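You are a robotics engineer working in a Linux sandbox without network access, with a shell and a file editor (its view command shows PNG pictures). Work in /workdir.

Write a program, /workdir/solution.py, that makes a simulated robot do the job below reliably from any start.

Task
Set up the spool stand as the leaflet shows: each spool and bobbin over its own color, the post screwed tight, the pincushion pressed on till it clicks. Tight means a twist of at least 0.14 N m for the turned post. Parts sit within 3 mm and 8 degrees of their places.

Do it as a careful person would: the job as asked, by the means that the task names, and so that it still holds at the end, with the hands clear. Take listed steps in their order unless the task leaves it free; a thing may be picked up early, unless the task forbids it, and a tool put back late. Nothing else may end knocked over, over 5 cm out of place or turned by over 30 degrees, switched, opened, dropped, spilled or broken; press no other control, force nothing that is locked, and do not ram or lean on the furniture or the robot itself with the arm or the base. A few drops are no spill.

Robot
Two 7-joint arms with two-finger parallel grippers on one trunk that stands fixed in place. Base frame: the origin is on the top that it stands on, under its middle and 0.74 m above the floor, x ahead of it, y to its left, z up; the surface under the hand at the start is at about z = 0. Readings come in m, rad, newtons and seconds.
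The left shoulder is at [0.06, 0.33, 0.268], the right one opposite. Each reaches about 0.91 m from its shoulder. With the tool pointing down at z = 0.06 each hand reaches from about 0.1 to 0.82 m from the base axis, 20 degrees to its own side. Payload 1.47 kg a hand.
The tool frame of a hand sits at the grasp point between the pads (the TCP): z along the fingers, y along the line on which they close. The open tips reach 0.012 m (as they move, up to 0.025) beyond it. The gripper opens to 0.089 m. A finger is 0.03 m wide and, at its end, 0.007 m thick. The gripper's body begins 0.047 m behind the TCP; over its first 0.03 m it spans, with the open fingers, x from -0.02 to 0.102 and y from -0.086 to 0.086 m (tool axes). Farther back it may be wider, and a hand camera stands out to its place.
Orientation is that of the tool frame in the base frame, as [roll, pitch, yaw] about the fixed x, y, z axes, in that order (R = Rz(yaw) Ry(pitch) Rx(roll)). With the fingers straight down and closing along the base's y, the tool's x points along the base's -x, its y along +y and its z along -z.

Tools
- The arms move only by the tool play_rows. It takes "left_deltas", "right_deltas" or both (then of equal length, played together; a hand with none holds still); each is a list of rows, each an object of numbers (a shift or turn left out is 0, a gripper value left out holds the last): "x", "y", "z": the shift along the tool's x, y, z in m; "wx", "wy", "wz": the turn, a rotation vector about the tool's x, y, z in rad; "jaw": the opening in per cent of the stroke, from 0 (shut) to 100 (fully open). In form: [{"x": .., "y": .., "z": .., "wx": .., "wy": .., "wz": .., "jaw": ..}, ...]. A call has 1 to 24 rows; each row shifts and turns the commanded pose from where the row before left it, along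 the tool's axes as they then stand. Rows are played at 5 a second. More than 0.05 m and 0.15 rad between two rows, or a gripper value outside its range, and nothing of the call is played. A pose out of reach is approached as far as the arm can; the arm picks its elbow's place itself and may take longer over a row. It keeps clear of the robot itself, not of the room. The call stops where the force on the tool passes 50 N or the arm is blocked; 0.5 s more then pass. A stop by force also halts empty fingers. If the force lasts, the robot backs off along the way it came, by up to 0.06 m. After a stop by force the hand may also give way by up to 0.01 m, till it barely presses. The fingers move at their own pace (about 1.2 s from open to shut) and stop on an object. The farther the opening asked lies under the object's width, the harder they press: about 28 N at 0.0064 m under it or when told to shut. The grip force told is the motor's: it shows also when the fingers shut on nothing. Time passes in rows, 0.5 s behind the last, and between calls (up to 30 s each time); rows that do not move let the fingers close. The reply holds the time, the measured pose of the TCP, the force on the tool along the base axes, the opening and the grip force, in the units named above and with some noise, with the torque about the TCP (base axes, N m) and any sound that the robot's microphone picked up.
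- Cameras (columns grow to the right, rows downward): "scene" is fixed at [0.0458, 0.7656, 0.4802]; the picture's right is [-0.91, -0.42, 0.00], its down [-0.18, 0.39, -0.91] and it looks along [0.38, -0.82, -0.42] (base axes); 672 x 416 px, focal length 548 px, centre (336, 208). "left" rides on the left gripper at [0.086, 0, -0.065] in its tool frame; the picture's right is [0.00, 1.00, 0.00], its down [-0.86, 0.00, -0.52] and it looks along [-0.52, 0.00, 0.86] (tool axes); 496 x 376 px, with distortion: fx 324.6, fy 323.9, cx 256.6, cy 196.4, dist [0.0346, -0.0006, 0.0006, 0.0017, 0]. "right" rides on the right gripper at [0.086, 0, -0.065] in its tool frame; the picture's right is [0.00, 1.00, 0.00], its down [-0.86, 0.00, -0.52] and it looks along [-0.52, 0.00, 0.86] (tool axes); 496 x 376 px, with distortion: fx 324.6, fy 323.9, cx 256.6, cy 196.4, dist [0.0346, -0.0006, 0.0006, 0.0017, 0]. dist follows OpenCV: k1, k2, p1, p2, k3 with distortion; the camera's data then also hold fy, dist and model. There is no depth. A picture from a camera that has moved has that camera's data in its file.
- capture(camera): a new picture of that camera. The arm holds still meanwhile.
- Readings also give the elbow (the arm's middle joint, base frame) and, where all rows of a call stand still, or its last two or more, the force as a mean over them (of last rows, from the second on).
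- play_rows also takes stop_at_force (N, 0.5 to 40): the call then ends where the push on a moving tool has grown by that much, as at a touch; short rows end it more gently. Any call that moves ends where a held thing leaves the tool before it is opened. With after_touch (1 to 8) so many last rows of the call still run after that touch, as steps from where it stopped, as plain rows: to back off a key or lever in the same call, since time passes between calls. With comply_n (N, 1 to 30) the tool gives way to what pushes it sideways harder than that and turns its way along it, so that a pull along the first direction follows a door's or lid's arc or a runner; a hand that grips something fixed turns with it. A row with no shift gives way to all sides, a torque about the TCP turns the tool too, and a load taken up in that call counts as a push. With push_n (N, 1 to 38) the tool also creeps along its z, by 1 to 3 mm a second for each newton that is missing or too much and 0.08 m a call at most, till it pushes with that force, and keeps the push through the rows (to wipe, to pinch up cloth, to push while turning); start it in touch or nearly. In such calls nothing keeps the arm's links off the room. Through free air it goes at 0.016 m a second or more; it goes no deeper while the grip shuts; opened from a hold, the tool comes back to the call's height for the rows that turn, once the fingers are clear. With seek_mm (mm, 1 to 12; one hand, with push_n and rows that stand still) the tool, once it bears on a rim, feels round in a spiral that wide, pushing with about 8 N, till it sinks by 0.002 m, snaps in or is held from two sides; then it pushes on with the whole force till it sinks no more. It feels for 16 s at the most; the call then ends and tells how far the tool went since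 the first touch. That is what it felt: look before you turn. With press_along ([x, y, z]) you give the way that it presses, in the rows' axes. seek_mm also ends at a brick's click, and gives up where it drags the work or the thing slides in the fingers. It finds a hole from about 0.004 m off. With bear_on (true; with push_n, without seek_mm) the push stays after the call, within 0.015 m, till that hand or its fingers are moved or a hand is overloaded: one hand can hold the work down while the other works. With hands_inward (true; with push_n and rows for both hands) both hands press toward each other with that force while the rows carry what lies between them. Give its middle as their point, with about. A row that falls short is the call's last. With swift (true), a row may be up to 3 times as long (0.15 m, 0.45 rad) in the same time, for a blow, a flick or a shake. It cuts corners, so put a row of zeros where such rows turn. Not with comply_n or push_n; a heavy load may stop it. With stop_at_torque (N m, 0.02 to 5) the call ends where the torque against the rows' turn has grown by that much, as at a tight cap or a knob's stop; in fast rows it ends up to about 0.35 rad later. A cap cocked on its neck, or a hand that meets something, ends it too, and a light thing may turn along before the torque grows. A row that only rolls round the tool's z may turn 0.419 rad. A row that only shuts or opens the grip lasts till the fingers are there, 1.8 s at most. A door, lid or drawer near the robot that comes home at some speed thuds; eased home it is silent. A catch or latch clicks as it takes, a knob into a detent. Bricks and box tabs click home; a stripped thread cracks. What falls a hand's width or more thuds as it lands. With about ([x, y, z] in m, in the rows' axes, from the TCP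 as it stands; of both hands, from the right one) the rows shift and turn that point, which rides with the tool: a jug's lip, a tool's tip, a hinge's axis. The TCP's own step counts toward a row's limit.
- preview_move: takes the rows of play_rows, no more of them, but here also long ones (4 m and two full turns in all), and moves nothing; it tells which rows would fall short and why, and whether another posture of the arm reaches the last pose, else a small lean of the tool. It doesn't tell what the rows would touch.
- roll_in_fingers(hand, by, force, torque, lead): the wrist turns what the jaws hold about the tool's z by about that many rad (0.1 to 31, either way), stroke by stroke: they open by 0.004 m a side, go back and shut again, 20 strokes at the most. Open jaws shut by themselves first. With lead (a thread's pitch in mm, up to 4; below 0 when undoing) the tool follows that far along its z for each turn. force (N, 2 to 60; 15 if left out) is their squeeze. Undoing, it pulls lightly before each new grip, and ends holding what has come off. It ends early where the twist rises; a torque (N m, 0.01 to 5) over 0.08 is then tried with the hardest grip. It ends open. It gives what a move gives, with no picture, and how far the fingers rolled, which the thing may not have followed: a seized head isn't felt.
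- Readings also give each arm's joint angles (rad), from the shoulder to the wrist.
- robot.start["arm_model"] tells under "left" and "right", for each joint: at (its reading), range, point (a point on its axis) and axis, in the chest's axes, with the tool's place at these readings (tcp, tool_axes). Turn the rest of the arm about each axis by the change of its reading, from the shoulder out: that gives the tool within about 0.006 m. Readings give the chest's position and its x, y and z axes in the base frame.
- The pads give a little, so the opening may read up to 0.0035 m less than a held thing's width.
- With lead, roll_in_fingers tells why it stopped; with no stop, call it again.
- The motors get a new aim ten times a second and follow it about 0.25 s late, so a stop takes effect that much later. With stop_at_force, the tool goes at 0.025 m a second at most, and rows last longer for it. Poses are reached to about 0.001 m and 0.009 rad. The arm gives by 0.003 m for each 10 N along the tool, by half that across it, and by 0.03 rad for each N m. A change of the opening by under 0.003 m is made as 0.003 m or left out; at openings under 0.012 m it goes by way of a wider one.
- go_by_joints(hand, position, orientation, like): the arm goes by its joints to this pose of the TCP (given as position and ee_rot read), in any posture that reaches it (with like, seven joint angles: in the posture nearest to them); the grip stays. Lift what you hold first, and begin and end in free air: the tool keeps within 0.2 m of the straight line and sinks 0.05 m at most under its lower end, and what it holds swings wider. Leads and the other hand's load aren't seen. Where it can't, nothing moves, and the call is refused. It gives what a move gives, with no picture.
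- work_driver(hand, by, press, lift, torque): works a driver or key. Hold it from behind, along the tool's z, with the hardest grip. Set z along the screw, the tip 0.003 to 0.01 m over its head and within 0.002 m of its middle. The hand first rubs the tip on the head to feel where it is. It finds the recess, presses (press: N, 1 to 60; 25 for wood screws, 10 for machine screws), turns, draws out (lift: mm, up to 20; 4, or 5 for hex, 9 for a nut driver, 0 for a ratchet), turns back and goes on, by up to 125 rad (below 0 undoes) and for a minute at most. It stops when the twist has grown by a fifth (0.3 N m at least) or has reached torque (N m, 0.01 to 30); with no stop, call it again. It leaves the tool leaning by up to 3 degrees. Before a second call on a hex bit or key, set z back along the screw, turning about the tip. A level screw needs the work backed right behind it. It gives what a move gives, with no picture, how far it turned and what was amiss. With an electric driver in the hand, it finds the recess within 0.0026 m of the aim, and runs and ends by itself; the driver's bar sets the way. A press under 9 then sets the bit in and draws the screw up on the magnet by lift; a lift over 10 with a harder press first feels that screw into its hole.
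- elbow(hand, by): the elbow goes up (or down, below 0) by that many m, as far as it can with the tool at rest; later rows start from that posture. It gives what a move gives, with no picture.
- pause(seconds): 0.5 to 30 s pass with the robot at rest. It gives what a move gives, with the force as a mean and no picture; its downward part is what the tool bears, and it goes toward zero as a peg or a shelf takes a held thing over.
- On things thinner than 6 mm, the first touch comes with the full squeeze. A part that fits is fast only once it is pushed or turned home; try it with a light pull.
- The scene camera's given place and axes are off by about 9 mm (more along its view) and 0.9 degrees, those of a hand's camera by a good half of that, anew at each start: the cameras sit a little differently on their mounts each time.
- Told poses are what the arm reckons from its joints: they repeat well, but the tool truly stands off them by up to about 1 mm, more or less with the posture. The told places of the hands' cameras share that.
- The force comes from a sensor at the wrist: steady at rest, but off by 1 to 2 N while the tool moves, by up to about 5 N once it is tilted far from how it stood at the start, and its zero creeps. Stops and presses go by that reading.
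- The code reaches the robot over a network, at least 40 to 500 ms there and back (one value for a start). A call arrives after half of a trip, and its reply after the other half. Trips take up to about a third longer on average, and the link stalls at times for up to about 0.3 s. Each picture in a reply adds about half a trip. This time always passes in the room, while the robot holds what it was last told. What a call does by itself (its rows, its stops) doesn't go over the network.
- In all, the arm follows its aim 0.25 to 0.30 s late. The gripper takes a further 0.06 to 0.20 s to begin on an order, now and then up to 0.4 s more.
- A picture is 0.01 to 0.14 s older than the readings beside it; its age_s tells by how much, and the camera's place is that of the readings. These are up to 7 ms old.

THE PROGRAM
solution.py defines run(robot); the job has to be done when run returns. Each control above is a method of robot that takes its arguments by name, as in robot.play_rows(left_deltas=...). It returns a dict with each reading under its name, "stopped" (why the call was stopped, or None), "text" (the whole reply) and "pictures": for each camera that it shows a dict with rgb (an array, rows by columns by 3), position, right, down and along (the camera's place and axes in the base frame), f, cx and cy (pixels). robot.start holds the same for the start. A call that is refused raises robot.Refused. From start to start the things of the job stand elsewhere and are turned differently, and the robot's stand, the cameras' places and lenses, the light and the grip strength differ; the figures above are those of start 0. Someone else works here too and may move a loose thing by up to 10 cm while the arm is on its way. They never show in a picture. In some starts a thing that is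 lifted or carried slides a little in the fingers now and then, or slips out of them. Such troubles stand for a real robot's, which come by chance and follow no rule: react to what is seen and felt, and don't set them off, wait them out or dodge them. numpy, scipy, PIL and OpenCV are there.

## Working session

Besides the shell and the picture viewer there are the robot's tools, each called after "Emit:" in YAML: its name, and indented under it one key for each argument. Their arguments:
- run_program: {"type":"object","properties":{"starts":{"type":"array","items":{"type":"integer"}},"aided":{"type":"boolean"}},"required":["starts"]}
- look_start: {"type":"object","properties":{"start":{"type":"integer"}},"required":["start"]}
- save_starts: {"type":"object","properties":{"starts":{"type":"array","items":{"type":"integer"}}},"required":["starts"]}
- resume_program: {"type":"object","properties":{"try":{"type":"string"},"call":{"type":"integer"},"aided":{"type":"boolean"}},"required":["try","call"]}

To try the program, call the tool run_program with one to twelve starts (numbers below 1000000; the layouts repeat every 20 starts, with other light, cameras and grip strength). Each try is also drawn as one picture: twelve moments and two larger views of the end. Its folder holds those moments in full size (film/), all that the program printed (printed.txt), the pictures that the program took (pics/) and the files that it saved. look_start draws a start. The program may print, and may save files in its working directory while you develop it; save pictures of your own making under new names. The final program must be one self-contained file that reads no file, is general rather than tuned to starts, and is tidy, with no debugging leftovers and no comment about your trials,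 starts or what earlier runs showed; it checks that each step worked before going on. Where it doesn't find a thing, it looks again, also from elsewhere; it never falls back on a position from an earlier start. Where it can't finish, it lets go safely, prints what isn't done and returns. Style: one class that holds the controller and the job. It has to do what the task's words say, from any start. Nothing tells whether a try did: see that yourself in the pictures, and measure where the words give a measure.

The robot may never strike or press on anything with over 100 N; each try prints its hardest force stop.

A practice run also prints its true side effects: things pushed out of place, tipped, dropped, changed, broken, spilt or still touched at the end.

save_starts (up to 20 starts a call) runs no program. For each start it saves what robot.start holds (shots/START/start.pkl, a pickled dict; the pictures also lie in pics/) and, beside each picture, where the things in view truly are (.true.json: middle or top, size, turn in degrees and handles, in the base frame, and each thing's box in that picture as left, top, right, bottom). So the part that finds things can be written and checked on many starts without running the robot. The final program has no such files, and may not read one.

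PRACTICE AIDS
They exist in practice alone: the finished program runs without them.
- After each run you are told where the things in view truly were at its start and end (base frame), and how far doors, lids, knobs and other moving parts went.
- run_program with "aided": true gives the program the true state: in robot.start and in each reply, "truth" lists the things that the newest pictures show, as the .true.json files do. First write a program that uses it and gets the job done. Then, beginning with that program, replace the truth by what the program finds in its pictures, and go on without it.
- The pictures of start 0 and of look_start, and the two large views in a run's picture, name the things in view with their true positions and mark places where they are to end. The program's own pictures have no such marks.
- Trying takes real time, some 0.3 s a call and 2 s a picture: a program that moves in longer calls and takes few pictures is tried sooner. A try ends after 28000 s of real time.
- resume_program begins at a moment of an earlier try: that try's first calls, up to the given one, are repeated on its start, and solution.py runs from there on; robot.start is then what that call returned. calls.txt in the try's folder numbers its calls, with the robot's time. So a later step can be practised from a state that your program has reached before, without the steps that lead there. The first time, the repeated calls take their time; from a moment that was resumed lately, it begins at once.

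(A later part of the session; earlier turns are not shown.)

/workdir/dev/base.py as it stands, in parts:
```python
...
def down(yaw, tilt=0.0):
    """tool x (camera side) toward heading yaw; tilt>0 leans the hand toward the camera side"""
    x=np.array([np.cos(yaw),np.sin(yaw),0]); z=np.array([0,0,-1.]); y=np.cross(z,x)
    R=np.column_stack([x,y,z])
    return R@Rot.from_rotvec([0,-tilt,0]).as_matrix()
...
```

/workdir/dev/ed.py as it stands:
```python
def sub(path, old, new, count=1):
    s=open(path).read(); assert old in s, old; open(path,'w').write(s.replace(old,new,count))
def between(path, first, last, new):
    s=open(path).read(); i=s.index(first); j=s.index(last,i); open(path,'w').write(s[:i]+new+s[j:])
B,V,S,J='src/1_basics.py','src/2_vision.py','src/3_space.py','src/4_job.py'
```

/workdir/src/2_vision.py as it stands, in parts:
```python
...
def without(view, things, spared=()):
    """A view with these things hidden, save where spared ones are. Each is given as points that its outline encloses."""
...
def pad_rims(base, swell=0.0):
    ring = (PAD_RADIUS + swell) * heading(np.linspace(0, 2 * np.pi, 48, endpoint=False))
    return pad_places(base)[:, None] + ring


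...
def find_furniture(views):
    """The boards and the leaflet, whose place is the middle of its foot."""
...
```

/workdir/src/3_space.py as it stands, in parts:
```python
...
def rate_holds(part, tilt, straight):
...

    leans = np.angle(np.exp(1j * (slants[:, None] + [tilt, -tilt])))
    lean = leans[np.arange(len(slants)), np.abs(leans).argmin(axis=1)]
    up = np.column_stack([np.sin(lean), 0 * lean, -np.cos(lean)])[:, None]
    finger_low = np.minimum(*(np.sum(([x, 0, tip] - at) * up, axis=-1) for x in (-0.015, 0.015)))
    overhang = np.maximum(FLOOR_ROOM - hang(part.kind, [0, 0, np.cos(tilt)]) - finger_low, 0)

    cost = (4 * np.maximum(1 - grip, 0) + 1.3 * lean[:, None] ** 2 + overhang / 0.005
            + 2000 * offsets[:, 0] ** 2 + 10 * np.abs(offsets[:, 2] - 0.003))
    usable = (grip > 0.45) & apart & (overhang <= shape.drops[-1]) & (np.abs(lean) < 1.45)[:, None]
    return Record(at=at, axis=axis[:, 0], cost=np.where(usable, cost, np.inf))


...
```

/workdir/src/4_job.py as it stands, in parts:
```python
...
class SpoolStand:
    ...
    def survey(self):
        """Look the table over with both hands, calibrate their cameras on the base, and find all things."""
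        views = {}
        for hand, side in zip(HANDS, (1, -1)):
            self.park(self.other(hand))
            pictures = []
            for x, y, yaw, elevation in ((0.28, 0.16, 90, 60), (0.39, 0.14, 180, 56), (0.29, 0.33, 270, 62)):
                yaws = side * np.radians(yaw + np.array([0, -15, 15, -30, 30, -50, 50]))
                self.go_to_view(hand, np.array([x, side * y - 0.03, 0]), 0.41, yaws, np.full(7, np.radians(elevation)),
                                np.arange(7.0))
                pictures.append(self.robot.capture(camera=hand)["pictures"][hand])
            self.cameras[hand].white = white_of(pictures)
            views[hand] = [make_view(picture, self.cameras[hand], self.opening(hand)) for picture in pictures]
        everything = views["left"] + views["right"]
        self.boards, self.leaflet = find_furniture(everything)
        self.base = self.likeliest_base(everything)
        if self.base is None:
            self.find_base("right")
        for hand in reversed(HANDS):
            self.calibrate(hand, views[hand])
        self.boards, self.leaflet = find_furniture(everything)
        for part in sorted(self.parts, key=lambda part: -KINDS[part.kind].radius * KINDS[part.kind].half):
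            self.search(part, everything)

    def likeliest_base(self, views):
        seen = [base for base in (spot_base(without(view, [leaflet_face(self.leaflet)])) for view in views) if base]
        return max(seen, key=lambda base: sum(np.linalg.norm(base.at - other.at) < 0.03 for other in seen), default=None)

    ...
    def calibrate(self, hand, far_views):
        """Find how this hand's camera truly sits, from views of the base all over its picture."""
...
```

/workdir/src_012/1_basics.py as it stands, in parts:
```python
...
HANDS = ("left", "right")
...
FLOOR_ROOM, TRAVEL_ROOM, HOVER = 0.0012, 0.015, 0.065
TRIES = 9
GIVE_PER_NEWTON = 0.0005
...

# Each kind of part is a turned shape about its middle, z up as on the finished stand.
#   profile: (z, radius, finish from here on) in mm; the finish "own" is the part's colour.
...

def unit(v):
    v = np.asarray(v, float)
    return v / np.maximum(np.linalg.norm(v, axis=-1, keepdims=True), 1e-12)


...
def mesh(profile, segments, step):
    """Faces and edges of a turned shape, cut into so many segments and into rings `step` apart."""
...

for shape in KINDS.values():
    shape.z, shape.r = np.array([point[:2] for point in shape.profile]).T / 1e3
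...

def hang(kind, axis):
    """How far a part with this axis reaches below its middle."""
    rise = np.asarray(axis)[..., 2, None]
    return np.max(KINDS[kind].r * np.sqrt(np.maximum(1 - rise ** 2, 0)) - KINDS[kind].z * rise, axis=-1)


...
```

View /workdir/v/a.png

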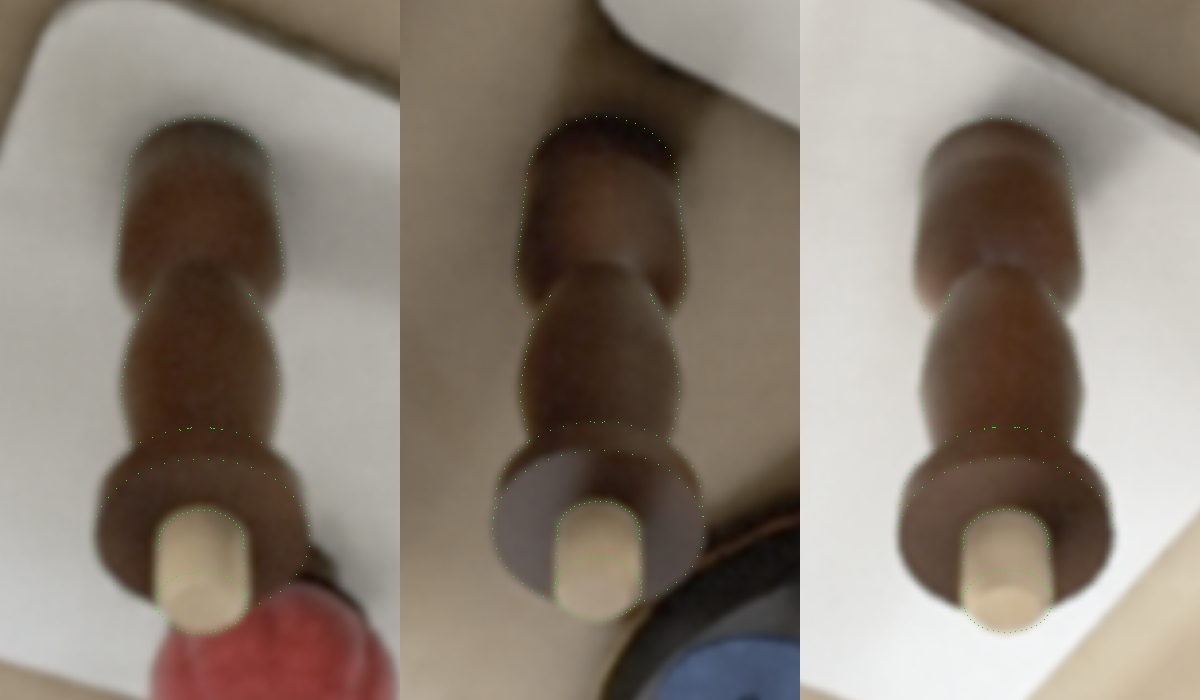

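```bash
cd /workdir && grep -n "thread_on" -A8 runs/012_start40/log.txt | cut -c1-230 | head -90
```

```text
151:  > thread_on right post
152-   #80 t213 play r 17 {'stop_at_force': 3.0} p[360.9 -15.7 123.3] w25.2 F[-1.2  1.1 -0.1] q[ 0.64  0.04  0.17  2.33 -0.01  0.78 -0.23] stopped in row 16 (right hand): the force on the tool changed by as much as was asked; the 
153-  > screw_tight right post
154-   #81 t215 play r 5 {'push_n': 5, 'press_along': [0.0, -0.0, 1.0]} p[361.  -15.6 123.3] w25.2 F[-3.6  0.8  4.3] q[ 0.64  0.04  0.17  2.33 -0.01  0.78 -0.23]   
155-   #82 t216 play r 1  p[360.9 -15.7 123.3] w25.2 F[-2.2  2.   0.5] q[ 0.64  0.04  0.17  2.33 -0.01  0.78 -0.23]   
156-   #83 t280 roll r  {'by': 25, 'force': 20, 'torque': 0.2, 'lead': 1.0} p[361.  -15.6 119.2] w38.0 F[0.  0.1 0.1] q[ 0.52  0.05  0.29  2.33 -0.    0.77  2.56]  ['fingers rolled: 18.5'] 
157-   #84 t326 roll r  {'by': 25, 'force': 20, 'torque': 0.2, 'lead': 1.0} p[361.1 -16.2 118.1] w38.0 F[-0.3  0.2  0.3] q[ 0.42  0.05  0.38  2.32  0.    0.78 -0.32] the twist at the wrist rose to the torque asked for ['fingers ro
158-   > holds_twist right
159-    #85 t327 play r 1  p[361.1 -16.2 118.1] w25.2 F[0.2 0.1 0.2] q[ 0.42  0.05  0.38  2.32  0.    0.78 -0.32]   
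--
219:  > thread_on left red spool
220-   #113 t395 play l 24 {'stop_at_force': 3.0} p[360.2  41.4  89.4] w29.6 F[-1.1  0.7  0.8] q[0.45 0.09 0.11 2.43 0.78 0.78 1.  ]   
221-   #114 t400 play l 18 {'stop_at_force': 3.0} p[360.4  41.8  56.6] w29.6 F[-2.1  0.4  1.5] q[0.55 0.18 0.03 2.43 0.86 0.71 0.91] stopped in row 18 (left hand): the force on the tool changed by as much as was asked; the command
222-  > release left
223-   #115 t401 play l 1  p[360.7  41.8  56.6] w53.6 F[-1.2  0.5  1. ] q[0.55 0.18 0.03 2.43 0.86 0.71 0.91]   
224-   #116 t403 play l 3  p[361.2  42.6  71.5] w53.6 F[-0.9  0.8  0.9] q[0.55 0.13 0.02 2.43 0.82 0.74 0.95]   
225-   #117 t404 play l 3  p[360.8  42.8 121.7] w53.6 F[-1.3  0.6  1.1] q[0.54 0.   0.01 2.42 0.72 0.85 1.07]   
226-  > confirm left red spool
227-   #118 capture left
--
275:  > thread_on left yellow spool
276-   #137 t451 play l 24 {'stop_at_force': 3.0} p[323.7 -51.1 111.9] w30.4 F[ 1.1  0.6 -0.4] q[ 0.91  0.18  0.1   2.17 -0.18  0.86 -0.96] stopped in row 18 (left hand): the force on the tool changed by as much as was asked; the 
277-   #138 t453 play l 24 {'stop_at_force': 3.0} p[324.2 -51.1 109.1] w30.4 F[ 0.9  0.6 -0.4] q[ 0.91  0.19  0.1   2.17 -0.18  0.86 -0.96] stopped in row 3 (left hand): the force on the tool changed by as much as was asked; the c
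278-   #139 t459 play l 24 {'stop_at_force': 8.0} p[324.  -51.5  63.4] w30.4 F[2.5 4.3 1.7] q[ 0.91  0.28  0.1   2.19 -0.22  0.74 -0.92]   
279-   #140 t460 play l 1 {'stop_at_force': 8.0} p[324.1 -51.3  62.6] w30.4 F[1.6 5.9 5.2] q[ 0.91  0.28  0.1   2.2  -0.22  0.74 -0.92]   
280-  > release left
281-   #141 t463 play l 1  p[324.  -51.2  62.6] w54.4 F[ 0.4  0.  -0.2] q[ 0.91  0.28  0.1   2.2  -0.22  0.74 -0.92]   
282-   #142 t464 play l 3  p[322.7 -53.4  76.8] w54.4 F[ 0.4  0.  -0.2] q[ 0.91  0.26  0.1   2.18 -0.21  0.78 -0.92]   
283-   #143 t466 play l 3  p[322.5 -53.2 126.9] w54.4 F[ 0.2 -0.1 -0.1] q[ 0.9   0.16  0.12  2.15 -0.18  0.91 -0.96]   
--
337:  > thread_on right blue spool
338-   #167 t530 play r 24 {'stop_at_force': 3.0} p[410.9 -42.3  87.5] w29.2 F[-0.1  0.1  0.4] q[ 0.54  0.21 -0.06  2.26  0.76  0.84  0.97]   
339-   #168 t535 play r 18 {'stop_at_force': 3.0} p[411.5 -42.7  56.8] w29.2 F[ 0.  -0.4  1.1] q[ 0.54  0.28 -0.04  2.26  0.81  0.78  0.91] stopped in row 18 (right hand): the force on the tool changed by as much as was asked; the
340-   #169 t536 play r 3 {'stop_at_force': 3.0} p[411.6 -42.6  56.9] w29.2 F[ 0.  -0.1  0.6] q[ 0.53  0.28 -0.04  2.26  0.81  0.78  0.91] stopped in row 2 (right hand): the force on the tool changed by as much as was asked; the c
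341-   #170 t538 play r 3 {'stop_at_force': 8.0} p[411.8 -42.5  56.9] w29.2 F[-0.2 -0.3  0.7] q[ 0.53  0.28 -0.04  2.26  0.81  0.78  0.91] stopped in row 3 (right hand): the force on the tool changed by as much as was asked; the c
342-  > release right
343-   #171 t540 play r 1  p[411.  -43.   56.8] w53.6 F[-0.1  0.1  0.3] q[ 0.53  0.28 -0.04  2.27  0.81  0.78  0.91]   
344-   #172 t542 play r 3  p[411.3 -42.5  71.9] w53.6 F[-0.3 -0.2  0.3] q[ 0.54  0.25 -0.04  2.27  0.78  0.81  0.94]   
345-   #173 t543 play r 3  p[411.  -42.9 121.3] w53.6 F[-0.1  0.1  0.1] q[ 0.53  0.13 -0.06  2.26  0.7   0.91  1.04]   
--
397:  > thread_on left red bobbin
398-   #195 t597 play l 21 {'stop_at_force': 3.0} p[343.2  37.3 105. ] w20.4 F[-0.3  0.5  0.1] q[ 0.68 -0.01  0.13  2.44  0.    0.71  0.02] stopped in row 15 (left hand): the force on the tool changed by as much as was asked; the 
399-   #196 t599 play l 9 {'stop_at_force': 3.0} p[343.3  37.4 104.9] w20.4 F[-0.2  0.6  0.2] q[ 0.68 -0.01  0.13  2.44  0.    0.71  0.02] stopped in row 2 (left hand): the force on the tool changed by as much as was asked; the co
400-   #197 t600 play l 3 {'push_n': 5, 'press_along': [0.0, 0.0, 1.0]} p[343.2  37.6 101.2] w20.4 F[-1.3  2.4  0.7] q[ 0.68  0.    0.13  2.44 -0.    0.7   0.02]   
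401-   #198 t602 play l 1  p[343.2  37.6 101.3] w20.4 F[-1.4  2.4 -0.4] q[ 0.68  0.    0.13  2.44 -0.    0.7   0.02]   
402-   #199 t604 play l 7 {'stop_at_force': 8.0} p[343.4  37.8  88.8] w20.4 F[-2.4  3.3  1.4] q[ 0.67  0.03  0.13  2.45 -0.01  0.66  0.03]   
403-  > release left
404-   #200 t606 play l 1  p[343.3  37.9  88.6] w44.3 F[-0.1  0.   0. ] q[ 0.67  0.03  0.13  2.46 -0.01  0.66  0.02]   
405-   #201 t608 play l 3  p[343.9  37.  103.8] w44.3 F[0.2 0.  0.3] q[ 0.67 -0.    0.13  2.44 -0.    0.71  0.02]   
--
459:  > thread_on right yellow bobbin
460-   #225 t663 play r 21 {'stop_at_force': 3.0} p[326.4 -46.7  87.6] w20.4 F[ 0.  -0.1  0.7] q[ 0.79 -0.02  0.02  2.52  0.    0.65  0.03] stopped in row 21 (right hand): the force on the tool changed by as much as was asked; the
461-  > release right
462-   #226 t664 play r 1  p[326.4 -46.6  87.5] w44.3 F[-0.1  0.   0.1] q[ 0.79 -0.02  0.02  2.52  0.    0.65  0.03]   
463-   #227 t666 play r 3  p[326.  -47.  102.6] w44.3 F[0.1 0.2 0.1] q[ 0.79 -0.06  0.02  2.51  0.    0.7   0.03]   
464-   #228 t668 play r 3  p[325.9 -47.2 152.9] w44.3 F[0.4 0.1 0.4] q[ 0.78 -0.17  0.03  2.45  0.01  0.86  0.02]   
465-  > confirm right yellow bobbin
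466-   #229 capture right
467-   ** yellow bobbin moved [0.327, -0.047, 0.108] (#223) -> [0.327, -0.046, 0.067] tilt 0
--
518:  > thread_on right blue bobbin
519-   #252 t735 play r 19 {'stop_at_force': 3.0} p[404.5 -31.5  91.3] w19.9 F[-0.1  0.2  0.3] q[0.48 0.34 0.04 2.04 0.49 1.1  0.74]   
520-  > release right
521-   #253 t737 play r 1  p[404.5 -31.6  91.3] w44.1 F[-0.1  0.1  0.5] q[0.48 0.34 0.04 2.04 0.49 1.1  0.74]   
522-   #254 t738 play r 3  p[404.6 -31.4 106.8] w44.1 F[0.1 0.4 0.5] q[0.47 0.31 0.04 2.03 0.48 1.13 0.76]   
523-   #255 t740 play r 3  p[404.7 -31.3 156.1] w44.1 F[0.2 0.2 0.1] q[0.47 0.23 0.04 1.98 0.46 1.24 0.81]   
524-  > confirm right blue bobbin
525-   #256 capture right
526-   ** blue bobbin moved [0.404, -0.032, 0.109] (#250) -> [0.404, -0.031, 0.067] tilt 0
--
574:  > thread_on left pincushion
575-   #276 t786 play l 16 {'stop_at_force': 3.0} p[361.4 -17.2 155. ] w51.2 F[0.3 1.2 0.3] q[ 0.89  0.06 -0.04  2.2   0.    0.89  0.06] stopped in row 14 (left hand): the force on the tool changed by as much as was asked; the com
576-   #277 t788 play l 5 {'stop_at_force': 3.0} p[361.4 -17.3 155.1] w51.2 F[0.3 1.3 0.5] q[ 0.89  0.06 -0.04  2.2   0.    0.89  0.06] stopped in row 3 (left hand): the force on the tool changed by as much as was asked; the comma
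577-   #278 t790 play l 3 {'push_n': 5, 'press_along': [0.0, -0.0, 1.0]} p[361.7 -17.3 154.6] w51.2 F[-0.5  3.4  6. ] q[ 0.89  0.06 -0.04  2.2   0.    0.89  0.07]   
578-   #279 t791 play l 1  p[360.7 -17.3 155.4] w51.2 F[1.1 1.6 0. ] q[ 0.89  0.06 -0.04  2.2   0.    0.89  0.07]   
579-   #280 t795 play l 3 {'push_n': 5, 'press_along': [-0.0, 0.0, 1.0], 'seek_mm': 4} p[361.5 -16.8 147.3] w51.2 F[0.3 0.6 0.8] q[ 0.89  0.07 -0.03  2.21  0.    0.86  0.07] stopped in row 3 (left hand): it sank and bears again, o
580-  > press_on left
581-   #281 t797 play l 8 {'push_n': 24, 'press_along': [-0.0, -0.0, 1.0]} p[362.8 -17.9 146.2] w51.2 F[-7.3  8.7 23.4] q[ 0.89  0.07 -0.03  2.21  0.    0.85  0.07]  ['heard: snap'] 
582-   #282 t798 play l 1  p[362.  -16.8 146.2] w51.2 F[-1.2  2.1  3.3] q[ 0.88  0.07 -0.03  2.22  0.    0.85  0.06]   
```

```bash
cd /workdir && grep -h -B1 -A22 "> screw_tight" runs/012_start4[0145]/log.txt | cut -c1-260 | head -120
```

```text
   #80 t213 play r 17 {'stop_at_force': 3.0} p[360.9 -15.7 123.3] w25.2 F[-1.2  1.1 -0.1] q[ 0.64  0.04  0.17  2.33 -0.01  0.78 -0.23] stopped in row 16 (right hand): the force on the tool changed by as much as was asked; the commanded pose now lies on the row
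  > screw_tight right post
   #81 t215 play r 5 {'push_n': 5, 'press_along': [0.0, -0.0, 1.0]} p[361.  -15.6 123.3] w25.2 F[-3.6  0.8  4.3] q[ 0.64  0.04  0.17  2.33 -0.01  0.78 -0.23]   
   #82 t216 play r 1  p[360.9 -15.7 123.3] w25.2 F[-2.2  2.   0.5] q[ 0.64  0.04  0.17  2.33 -0.01  0.78 -0.23]   
   #83 t280 roll r  {'by': 25, 'force': 20, 'torque': 0.2, 'lead': 1.0} p[361.  -15.6 119.2] w38.0 F[0.  0.1 0.1] q[ 0.52  0.05  0.29  2.33 -0.    0.77  2.56]  ['fingers rolled: 18.5'] 
   #84 t326 roll r  {'by': 25, 'force': 20, 'torque': 0.2, 'lead': 1.0} p[361.1 -16.2 118.1] w38.0 F[-0.3  0.2  0.3] q[ 0.42  0.05  0.38  2.32  0.    0.78 -0.32] the twist at the wrist rose to the torque asked for ['fingers rolled: 6.336'] 
   > holds_twist right
    #85 t327 play r 1  p[361.1 -16.2 118.1] w25.2 F[0.2 0.1 0.2] q[ 0.42  0.05  0.38  2.32  0.    0.78 -0.32]   
    #86 pause torque [-0.03, 0.04, 0.01] [0.02, 0.04, 0.01]
    #87 t331 play r 1  p[361.1 -16.2 118.1] w25.2 F[ 0.3 -0.1  0.3] q[ 0.42  0.05  0.38  2.32  0.    0.78 -0.28]   
    #88 pause torque [-0.02, 0.02, 0.0] [0.0, -0.03, 0.24]
    #89 t334 play r 1  p[361.1 -16.2 118.1] w38.0 F[0.2 0.2 0.5] q[ 0.42  0.05  0.38  2.32  0.    0.78 -0.27]   
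    True
  > release right
   #90 t336 play r 3  p[360.9 -16.3 133.6] w38.0 F[0.1 0.1 0.2] q[ 0.42  0.02  0.38  2.31  0.02  0.82 -0.28]   
   #91 t338 play r 3  p[361.5 -16.5 183.5] w38.0 F[-0.1 -0.1  0.2] q[ 0.41 -0.06  0.38  2.24  0.05  0.97 -0.31]   
  > confirm right post
   #92 capture right
   ** turned post moved [0.361, -0.017, 0.103] (#78) -> [0.361, -0.016, 0.068] tilt 0
   > check_base
    fit_base [361.  -16.3  -0.2] seen 0.80 matched 0.93
    fit_base [361.  -16.2  -0.2] seen 0.80 matched 0.94
    base True [361.  -16.2  -0.2] 101.16 [-0.  -0.2]
   > sits post
--
   #81 t186 play r 17 {'stop_at_force': 3.0} p[ 219.6 -108.5  125.1] w25.5 F[-0.5  0.7  0.5] q[ 0.87 -0.55  0.09  2.86  0.06  0.83  0.38] stopped in row 17 (right hand): the force on the tool changed by as much as was asked; the commanded pose now lies on the 
  > screw_tight right post
   #82 t188 play r 5 {'push_n': 5, 'press_along': [-0.0, 0.0, 1.0]} p[ 219.7 -108.4  125.1] w25.5 F[-1.1 -0.8  3.3] q[ 0.87 -0.55  0.09  2.86  0.06  0.83  0.38]   
   #83 t189 play r 1  p[ 219.6 -108.5  125.1] w25.5 F[-0.2  0.2  0.5] q[ 0.87 -0.55  0.09  2.86  0.06  0.83  0.38]   
   #84 t253 roll r  {'by': 25, 'force': 20, 'torque': 0.2, 'lead': 1.0} p[ 219.3 -109.1  122.2] w38.0 F[0.1 0.1 0.1] q[ 0.09 -0.81  0.89  2.82  0.74  1.04  2.99]  ['fingers rolled: 18.85'] 
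   #85 t289 roll r  {'by': 25, 'force': 20, 'torque': 0.2, 'lead': 1.0} p[ 219.6 -108.1  121.7] w38.4 F[-0.1 -0.3  0.1] q[ 0.27 -0.69  0.71  2.84  0.57  0.93  2.02] the twist at the wrist rose to the torque asked for ['fingers rolled: 5.376'] 
   > holds_twist right
    #86 t291 play r 1  p[ 219.6 -108.1  121.7] w26.0 F[-0.2 -0.3  0.3] q[ 0.27 -0.69  0.71  2.84  0.57  0.93  2.02]   
    #87 pause torque [-0.02, -0.02, 0.01] [0.06, -0.03, -0.01]
    #88 t293 play r 1  p[ 219.6 -108.1  121.7] w26.0 F[ 0.3 -0.6  0.3] q[ 0.26 -0.69  0.72  2.84  0.58  0.93  2.05]   
    #89 pause torque [-0.01, -0.02, 0.02] [0.04, -0.03, 0.22]
    #90 t296 play r 1  p[ 219.6 -108.1  121.7] w38.4 F[ 0.1 -0.4  0.1] q[ 0.26 -0.69  0.72  2.84  0.58  0.94  2.06]   
    True
  > release right
   #91 t298 play r 3  p[ 219.4 -108.6  136.4] w38.4 F[ 0.2 -0.2  0. ] q[ 0.26 -0.73  0.69  2.82  0.56  1.    2.06]   
   #92 t299 play r 3  p[ 219.3 -108.3  187.3] w38.4 F[ 0.3 -0.7 -0.2] q[ 0.26 -0.82  0.61  2.72  0.49  1.18  2.08]   
  > confirm right post
   #93 capture right
   ** turned post moved [0.219, -0.109, 0.101] (#79) -> [0.219, -0.109, 0.068] tilt 0
   > check_base
    fit_base [ 219.  -108.9    0. ] seen 0.84 matched 0.92
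    fit_base [ 219.  -108.9    0. ] seen 0.84 matched 0.92
    base True [ 219.  -108.9    0. ] 114.89 [0.  0.1]
   > sits post
--
   #87 t224 play r 17 {'stop_at_force': 3.0} p[269.6 -11.1 123.5] w25.7 F[-0.1 -0.2  0.4] q[ 0.9  -0.13  0.09  2.51  0.02  0.76 -0.07] stopped in row 16 (right hand): the force on the tool changed by as much as was asked; the commanded pose now lies on the row
  > screw_tight right post
   #88 t226 play r 5 {'push_n': 5, 'press_along': [0.0, 0.0, 1.0]} p[269.6 -11.  123.5] w25.7 F[-1.3 -2.1  5. ] q[ 0.9  -0.13  0.09  2.51  0.02  0.76 -0.07]   
   #89 t227 play r 1  p[269.5 -11.1 123.5] w25.7 F[ 0.3  0.4 -2.2] q[ 0.9  -0.13  0.09  2.51  0.02  0.76 -0.07]   
   #90 t291 roll r  {'by': 25, 'force': 20, 'torque': 0.2, 'lead': 1.0} p[269.9 -11.3 120.8] w38.4 F[ 0.1 -0.2  0. ] q[ 0.38 -0.14  0.61  2.5   0.13  0.77  2.64]  ['fingers rolled: 18.5'] 
   #91 t336 roll r  {'by': 25, 'force': 20, 'torque': 0.2, 'lead': 1.0} p[270.  -10.8 118.9] w38.4 F[ 0.1  0.  -0.1] q[ 0.61 -0.12  0.38  2.51  0.08  0.76 -0.68] the twist at the wrist rose to the torque asked for ['fingers rolled: 6.754'] 
   > holds_twist right
    #92 t338 play r 1  p[270.  -10.8 118.9] w25.7 F[0.1 0.  0.1] q[ 0.61 -0.12  0.38  2.51  0.08  0.76 -0.68]   
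    #93 pause torque [-0.01, -0.06, 0.0] [0.0, 0.02, 0.0]
    #94 t341 play r 1  p[270.  -10.8 118.9] w25.7 F[ 0.3 -0.1  0. ] q[ 0.6  -0.12  0.38  2.51  0.08  0.76 -0.63]   
    #95 pause torque [0.0, -0.04, 0.0] [0.01, 0.0, 0.23]
    #96 t344 play r 1  p[270.  -10.9 118.8] w38.4 F[ 0.1  0.  -0.1] q[ 0.6  -0.12  0.38  2.51  0.08  0.76 -0.62]   
    True
  > release right
   #97 t346 play r 4  p[270.1 -10.5 133.7] w38.4 F[0.  0.1 0. ] q[ 0.61 -0.16  0.38  2.49  0.09  0.81 -0.64]   
   #98 t347 play r 3  p[270.2 -10.7 183.7] w38.4 F[ 0.  -0.2 -0.2] q[ 0.61 -0.25  0.36  2.42  0.12  0.97 -0.66]   
  > confirm right post
   #99 capture right
   ** turned post moved [0.272, -0.011, 0.102] (#85) -> [0.271, -0.012, 0.068] tilt 0
   > check_base
    fit_base [269.2 -11.6   0.1] seen 0.75 matched 0.95
    fit_base [269.2 -11.6   0.1] seen 0.75 matched 0.95
    base True [269.2 -11.6   0.1] 160.88 [-1.8  0.4]
   > sits post
--
   #85 t214 play r 3 {'stop_at_force': 3.0} p[ 223.8 -118.3  125. ] w25.6 F[-0.2 -0.8  0.1] q[ 0.84 -0.57  0.07  2.87  0.05  0.84  0.35] stopped in row 2 (right hand): the force on the tool changed by as much as was asked; the commanded pose now lies on the ro
  > screw_tight right post
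   #86 t216 play r 5 {'push_n': 5, 'press_along': [0.0, -0.0, 1.0]} p[ 223.9 -118.3  125. ] w25.6 F[-1.  -1.8  2.6] q[ 0.84 -0.57  0.07  2.87  0.05  0.84  0.35]   
   #87 t217 play r 1  p[ 223.9 -118.3  125. ] w25.6 F[-0.2 -0.9 -0.1] q[ 0.84 -0.57  0.07  2.87  0.05  0.84  0.35]   
   #88 t282 roll r  {'by': 25, 'force': 20, 'torque': 0.2, 'lead': 1.0} p[ 223.1 -119.2  121.6] w38.4 F[-0.2 -0.8 -0.4] q[ 0.08 -0.84  0.88  2.84  0.73  1.04  2.97]  ['fingers rolled: 18.85'] 
   #89 t319 roll r  {'by': 25, 'force': 20, 'torque': 0.2, 'lead': 1.0} p[ 223.2 -119.1  120.8] w38.4 F[ 0.2 -0.7 -0.5] q[ 0.26 -0.72  0.71  2.86  0.57  0.94  2.04] the twist at the wrist rose to the torque asked for ['fingers rolled: 5.376'] 
   > holds_twist right
    #90 t320 play r 1  p[ 223.2 -119.1  120.8] w25.6 F[ 0.2 -0.9 -0.4] q[ 0.25 -0.72  0.72  2.86  0.57  0.94  2.04]   
    #91 pause torque [-0.09, -0.05, 0.0] [0.13, -0.01, -0.01]
    #92 t324 play r 1  p[ 223.2 -119.1  120.8] w25.6 F[ 0.  -0.9 -0.6] q[ 0.25 -0.72  0.72  2.86  0.57  0.94  2.08]   
    #93 pause torque [-0.09, -0.05, 0.01] [0.13, 0.01, 0.24]
    #94 t327 play r 1  p[ 223.2 -119.1  120.7] w38.4 F[ 0.2 -0.7 -0.8] q[ 0.24 -0.73  0.72  2.86  0.58  0.94  2.08]   
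    True
  > release right
   #95 t329 play r 3  p[ 223.3 -118.7  136. ] w38.4 F[-0.1 -0.9 -0.9] q[ 0.25 -0.76  0.7   2.84  0.56  1.    2.08]   
   #96 t331 play r 3  p[ 223.3 -118.8  186.4] w38.4 F[-0.1 -0.8 -0.7] q[ 0.24 -0.85  0.61  2.74  0.48  1.19  2.09]   
  > confirm right post
   #97 capture right
   ** turned post moved [0.223, -0.119, 0.101] (#82) -> [0.223, -0.119, 0.068] tilt 0
   > check_base
    fit_base [ 223.4 -119.1    0.4] seen 0.86 matched 0.88
    fit_base [ 223.4 -119.1    0.4] seen 0.86 matched 0.93
    base True [ 223.4 -119.1    0.4] 121.05 [ 0.4 -0.1]
   > sits post
```

```bash
cd /workdir && cp -r src src_013a && cat > /tmp/e1.py <<'E'
exec(open('dev/ed.py').read())
s=open(B).read()
i=s.index('# Each kind of part is a turned shape'); j=s.index('def unit(v):')
s=s[:i].rstrip()+'\n\n\n'+s[j:]
i=s.index('for shape in KINDS.values():'); j=s.index('def hang(kind, axis):')
s=s[:i]+'''def make_kind(profile, **traits):
    """A kind of part: a turned shape about its middle, z up as on the finished stand.

    profile: (z, radius, finish from here on) in mm; the finish "own" is the part's colour.
    seat: the height of its middle on the stand; engaged: up to how far above that it is on its pin.
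    tilts, flat, rests: in degrees, how it is likely to lie, lies on level ground, and may be put down.
    grip: (from z, to z, the length wanted between the pads) in mm; bite: how far inside their edge.
    drops: the heights above its end at which it may be let go.
    """
    z, r = np.array([point[:2] for point in profile]).T / 1e3
    return Record(z=z, r=r, half=-z.min(), radius=r.max(), coarse=mesh(profile, 14, r.max() / 2.4),
                  fine=mesh(profile, 48, 0.0025), **traits)


KINDS = {
    "spool": make_kind(
        seat=0.040, engaged=0.051, reversible=True, tilts=(0, 18, 90), flat=(0, 90), rests=(0, 90),
        grip=(-21, 21, 20), bite=0.003, drops=(0, 0.005, 0.01), profile=[
            (-21, 0, "hole"), (-21, 3.1, "wood"), (-21, 15, "wood"), (-17.7, 15, "wood"), (-17.7, 14.2, "own"),
            (17.7, 14.2, "wood"), (17.7, 15, "wood"), (21, 15, "wood"), (21, 3.1, "hole"), (21, 0, "")]),
    "bobbin": make_kind(
        seat=0.067, engaged=0.012, reversible=True, tilts=(0, 37, 90), flat=(0, 90), rests=(0, 38, 90),
        grip=(-6, 6, 10), bite=0.0025, drops=(0, 0.003, 0.006, 0.009), profile=[
            (-6, 0, "hole"), (-6, 2.8, "own"), (-6, 10, "own"), (-4, 9.5, "own"), (4, 9.5, "own"), (6, 10, "own"),
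            (6, 2.8, "hole"), (6, 0, "")]),
    "post": make_kind(
        seat=0.0675, engaged=0.007, reversible=False, tilts=(0, 83, 97), flat=(0,), rests=(0, 90),
        grip=(-49.5, -19, 24), straight_grip=(33, 39, 6), bite=0.003, drops=(0,), profile=[
            (-49.5, 0, "hole"), (-49.5, 3.2, "own"), (-49.5, 13, "own"), (-19, 13, "own"), (-10.8, 7.8, "own"),
            (1, 10.4, "own"), (11, 10.9, "own"), (27.5, 7.8, "own"), (33.2, 12.8, "own"), (38.9, 12.8, "own"),
            (38.9, 5, "wood"), (48.7, 5, "wood"), (48.7, 0, "")]),
    "cushion": make_kind(
        seat=0.131, engaged=0.0055, reversible=False, tilts=(0, 77, 180), flat=(0, 77, 180), rests=(0, 77, 95),
        grip=(3, 9, 6), straight_grip=(3, 9, 6), bite=0.008, drops=(0,), profile=[
            (-24, 0, "hole"), (-24, 5, "brown"), (-24, 16.3, "brown"), (-12.5, 16.3, "brown"), (-9, 21.5, "brown"),
            (-7.5, 19.5, "own"), (-2, 23.5, "own"), (3, 25.4, "own"), (9, 25.5, "own"), (15, 23.2, "own"),
            (20, 18.2, "own"), (23, 11.5, "green"), (24, 7, "green"), (24, 0, "")]),
}


'''+s[j:]
open(B,'w').write(s)
sub(B,'TRIES = 9','TRIES = 12')

# 7: deeper straight holds
sub(S,'''            + 2000 * offsets[:, 0] ** 2 + 10 * np.abs(offsets[:, 2] - 0.003))''','''            + 2000 * offsets[:, 0] ** 2 + 10 * np.abs(offsets[:, 2] - (0.0135 if straight else 0.003)))''')

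# 1: survey
sub(J,'''        for hand in reversed(HANDS):
            self.calibrate(hand, views[hand])
        self.boards, self.leaflet = find_furniture(everything)
''','''        for hand in reversed(HANDS):
            self.calibrate(hand, views[hand])
        self.boards, self.leaflet = find_furniture(everything)
        everything = [without(view, pad_rims(seen, 0.002)) if seen else view
                      for view in everything for seen in [self.likeliest_base([view]) or self.likeliest_base(everything)]]
''')
E
python /tmp/e1.py; grep -n "held \[" runs/012_start40/log.txt | cut -c1-200 | head -30
```

```text
93:  held [27.5 -0.   5.9] [ 0.924  0.    -0.383] post at [ 373.8 -225.4   20.4] tilt 94 az 25 | ERR [-0.2 -0.4  0.4] true tilt 94 (#44)
101:   fit_held [28.4 -0.1  5.5] [ 0.92  0.   -0.38] merit 0.23 share 0.34 seen [0.82] matched [0.22]
102:   held [28.4 -0.1  5.5] [ 0.924  0.    -0.382] post at [ 369.3 -169.4  107.4] tilt 0 az 120 | ERR [1.3 0.6 0.4] true tilt 1 (#53)
137:  held [-0.3 -0.  53.7] [ 0.  0. -1.] post at [ 367.  -167.7   55.5] tilt 0 az 113 | ERR [ 0.  -0.7 -2.5] true tilt 0 (#70)
144:   fit_held [-0.3 -0.4 52.5] [ 0.  0. -1.] merit 0.45 share 0.49 seen [0.86] matched [0.48]
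145:   held [-0.3 -0.4 52.5] [ 0.  0. -1.] post at [360.5 -16.8 101.8] tilt 0 az 150 | ERR [-0.5  0.2 -1.2] true tilt 0 (#78)
204:  held [-3.6  0.  21.8] [-0.5   -0.    -0.866] red spool at [213.9 129.9  14.7] tilt 90 az -4 | ERR [-1.1 -1.1 -0.3] true tilt 90 (#102)
212:   fit_held [-4.7 -0.4 20. ] [-0.5   0.   -0.87] merit 0.44 share 0.60 seen [0.46] matched [0.58]
213:   held [-4.7 -0.4 20. ] [-0.5    0.    -0.866] red spool at [351.4  29.1 124.1] tilt 0 az -23 | ERR [0.4 0.1 1.1] true tilt 179 (#111)
261:  held [-1.4  0.  23.3] [-0.131 -0.    -0.991] yellow spool at [335.  243.2  28.9] tilt 0 az -108 | ERR [ 0.  -0.8 -0.1] true tilt 0 (#127)
268:   fit_held [-1.5 -0.6 22.5] [-0.13 -0.   -0.99] merit 0.36 share 0.93 seen [0.71] matched [0.28]
269:   held [-1.5 -0.6 22.5] [-0.13  -0.    -0.991] yellow spool at [328.8 -44.9 121.7] tilt 0 az 155 | ERR [ 0.8 -0.9  0.7] true tilt 0 (#135)
322:  held [-3.  -0.  21.1] [-0.5   -0.    -0.866] blue spool at [440.4 215.   15.5] tilt 90 az -175 | ERR [ 0.4 -1.   0.5] true tilt 90 (#156)
330:   fit_held [-4.6 -0.1 18.4] [-0.5  -0.   -0.87] merit 0.33 share 0.26 seen [0.68] matched [0.4]
331:   held [-4.6 -0.1 18.4] [-0.5   -0.    -0.866] blue spool at [404.8 -33.  126. ] tilt 0 az -82 | ERR [-0.2  0.   3. ] true tilt 180 (#165)
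383:  held [12.7 -0.  21.7] [ 0.  0. -1.] red bobbin at [416.3 280.   10.5] tilt 36 az 1 | ERR [ 0.3 -1.  -0.5] true tilt 36 (#185)
390:   fit_held [12.7 -0.3 22.7] [-0. -0. -1.] merit 0.63 share 1.00 seen [0.72] matched [0.65]
391:   held [12.7 -0.3 22.7] [-0. -0. -1.] red bobbin at [352.5  28.6 106.4] tilt 0 az -84 | ERR [-0.5  0.6 -1.6] true tilt 2 (#193)
444:  held [ 0.1 -0.  21.3] [ 0.  0. -1.] yellow bobbin at [256.1 288.3  13.1] tilt 0 az 94 | ERR [ 0.1 -0.7 -0.9] true tilt 0 (#214)
452:   fit_held [ 0.  -0.3 21.3] [ 0.  0. -1.] merit 0.70 share 0.77 seen [0.62] matched [0.84]
453:   held [ 0.  -0.3 21.3] [ 0.  0. -1.] yellow bobbin at [326.5 -46.6 107.7] tilt 0 az 7 | ERR [-0.5  0.4 -0.3] true tilt 0 (#223)
503:  held [11.   0.  19.3] [-0.5   -0.    -0.866] blue bobbin at [243.6 199.1  10.4] tilt 34 az -180 | ERR [-0.4  0.1 -0.6] true tilt 35 (#241)
511:   fit_held [10.7 -0.2 18.8] [-0.5  -0.   -0.87] merit 0.50 share 0.95 seen [0.61] matched [0.51]
512:   held [10.7 -0.2 18.8] [-0.5   -0.    -0.866] blue bobbin at [404.4 -31.5 109. ] tilt 0 az -75 | ERR [0.4 0.5 0. ] true tilt 2 (#250)
560:  held [-0.4  0.  15.9] [ 0.  0. -1.] pincushion at [ 287.8 -229.6   32. ] tilt 0 az 46 | ERR [-0.2 -0.6 -0. ] true tilt 0 (#266)
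567:   fit_held [-0.4 -0.3 16.3] [-0. -0. -1.] merit 0.44 share 0.70 seen [0.59] matched [0.48]
568:   held [-0.4 -0.3 16.3] [-0. -0. -1.] pincushion at [360.8 -15.3 160.9] tilt 0 az 45 | ERR [-0.2  0.7 -1.1] true tilt 0 (#274)
```

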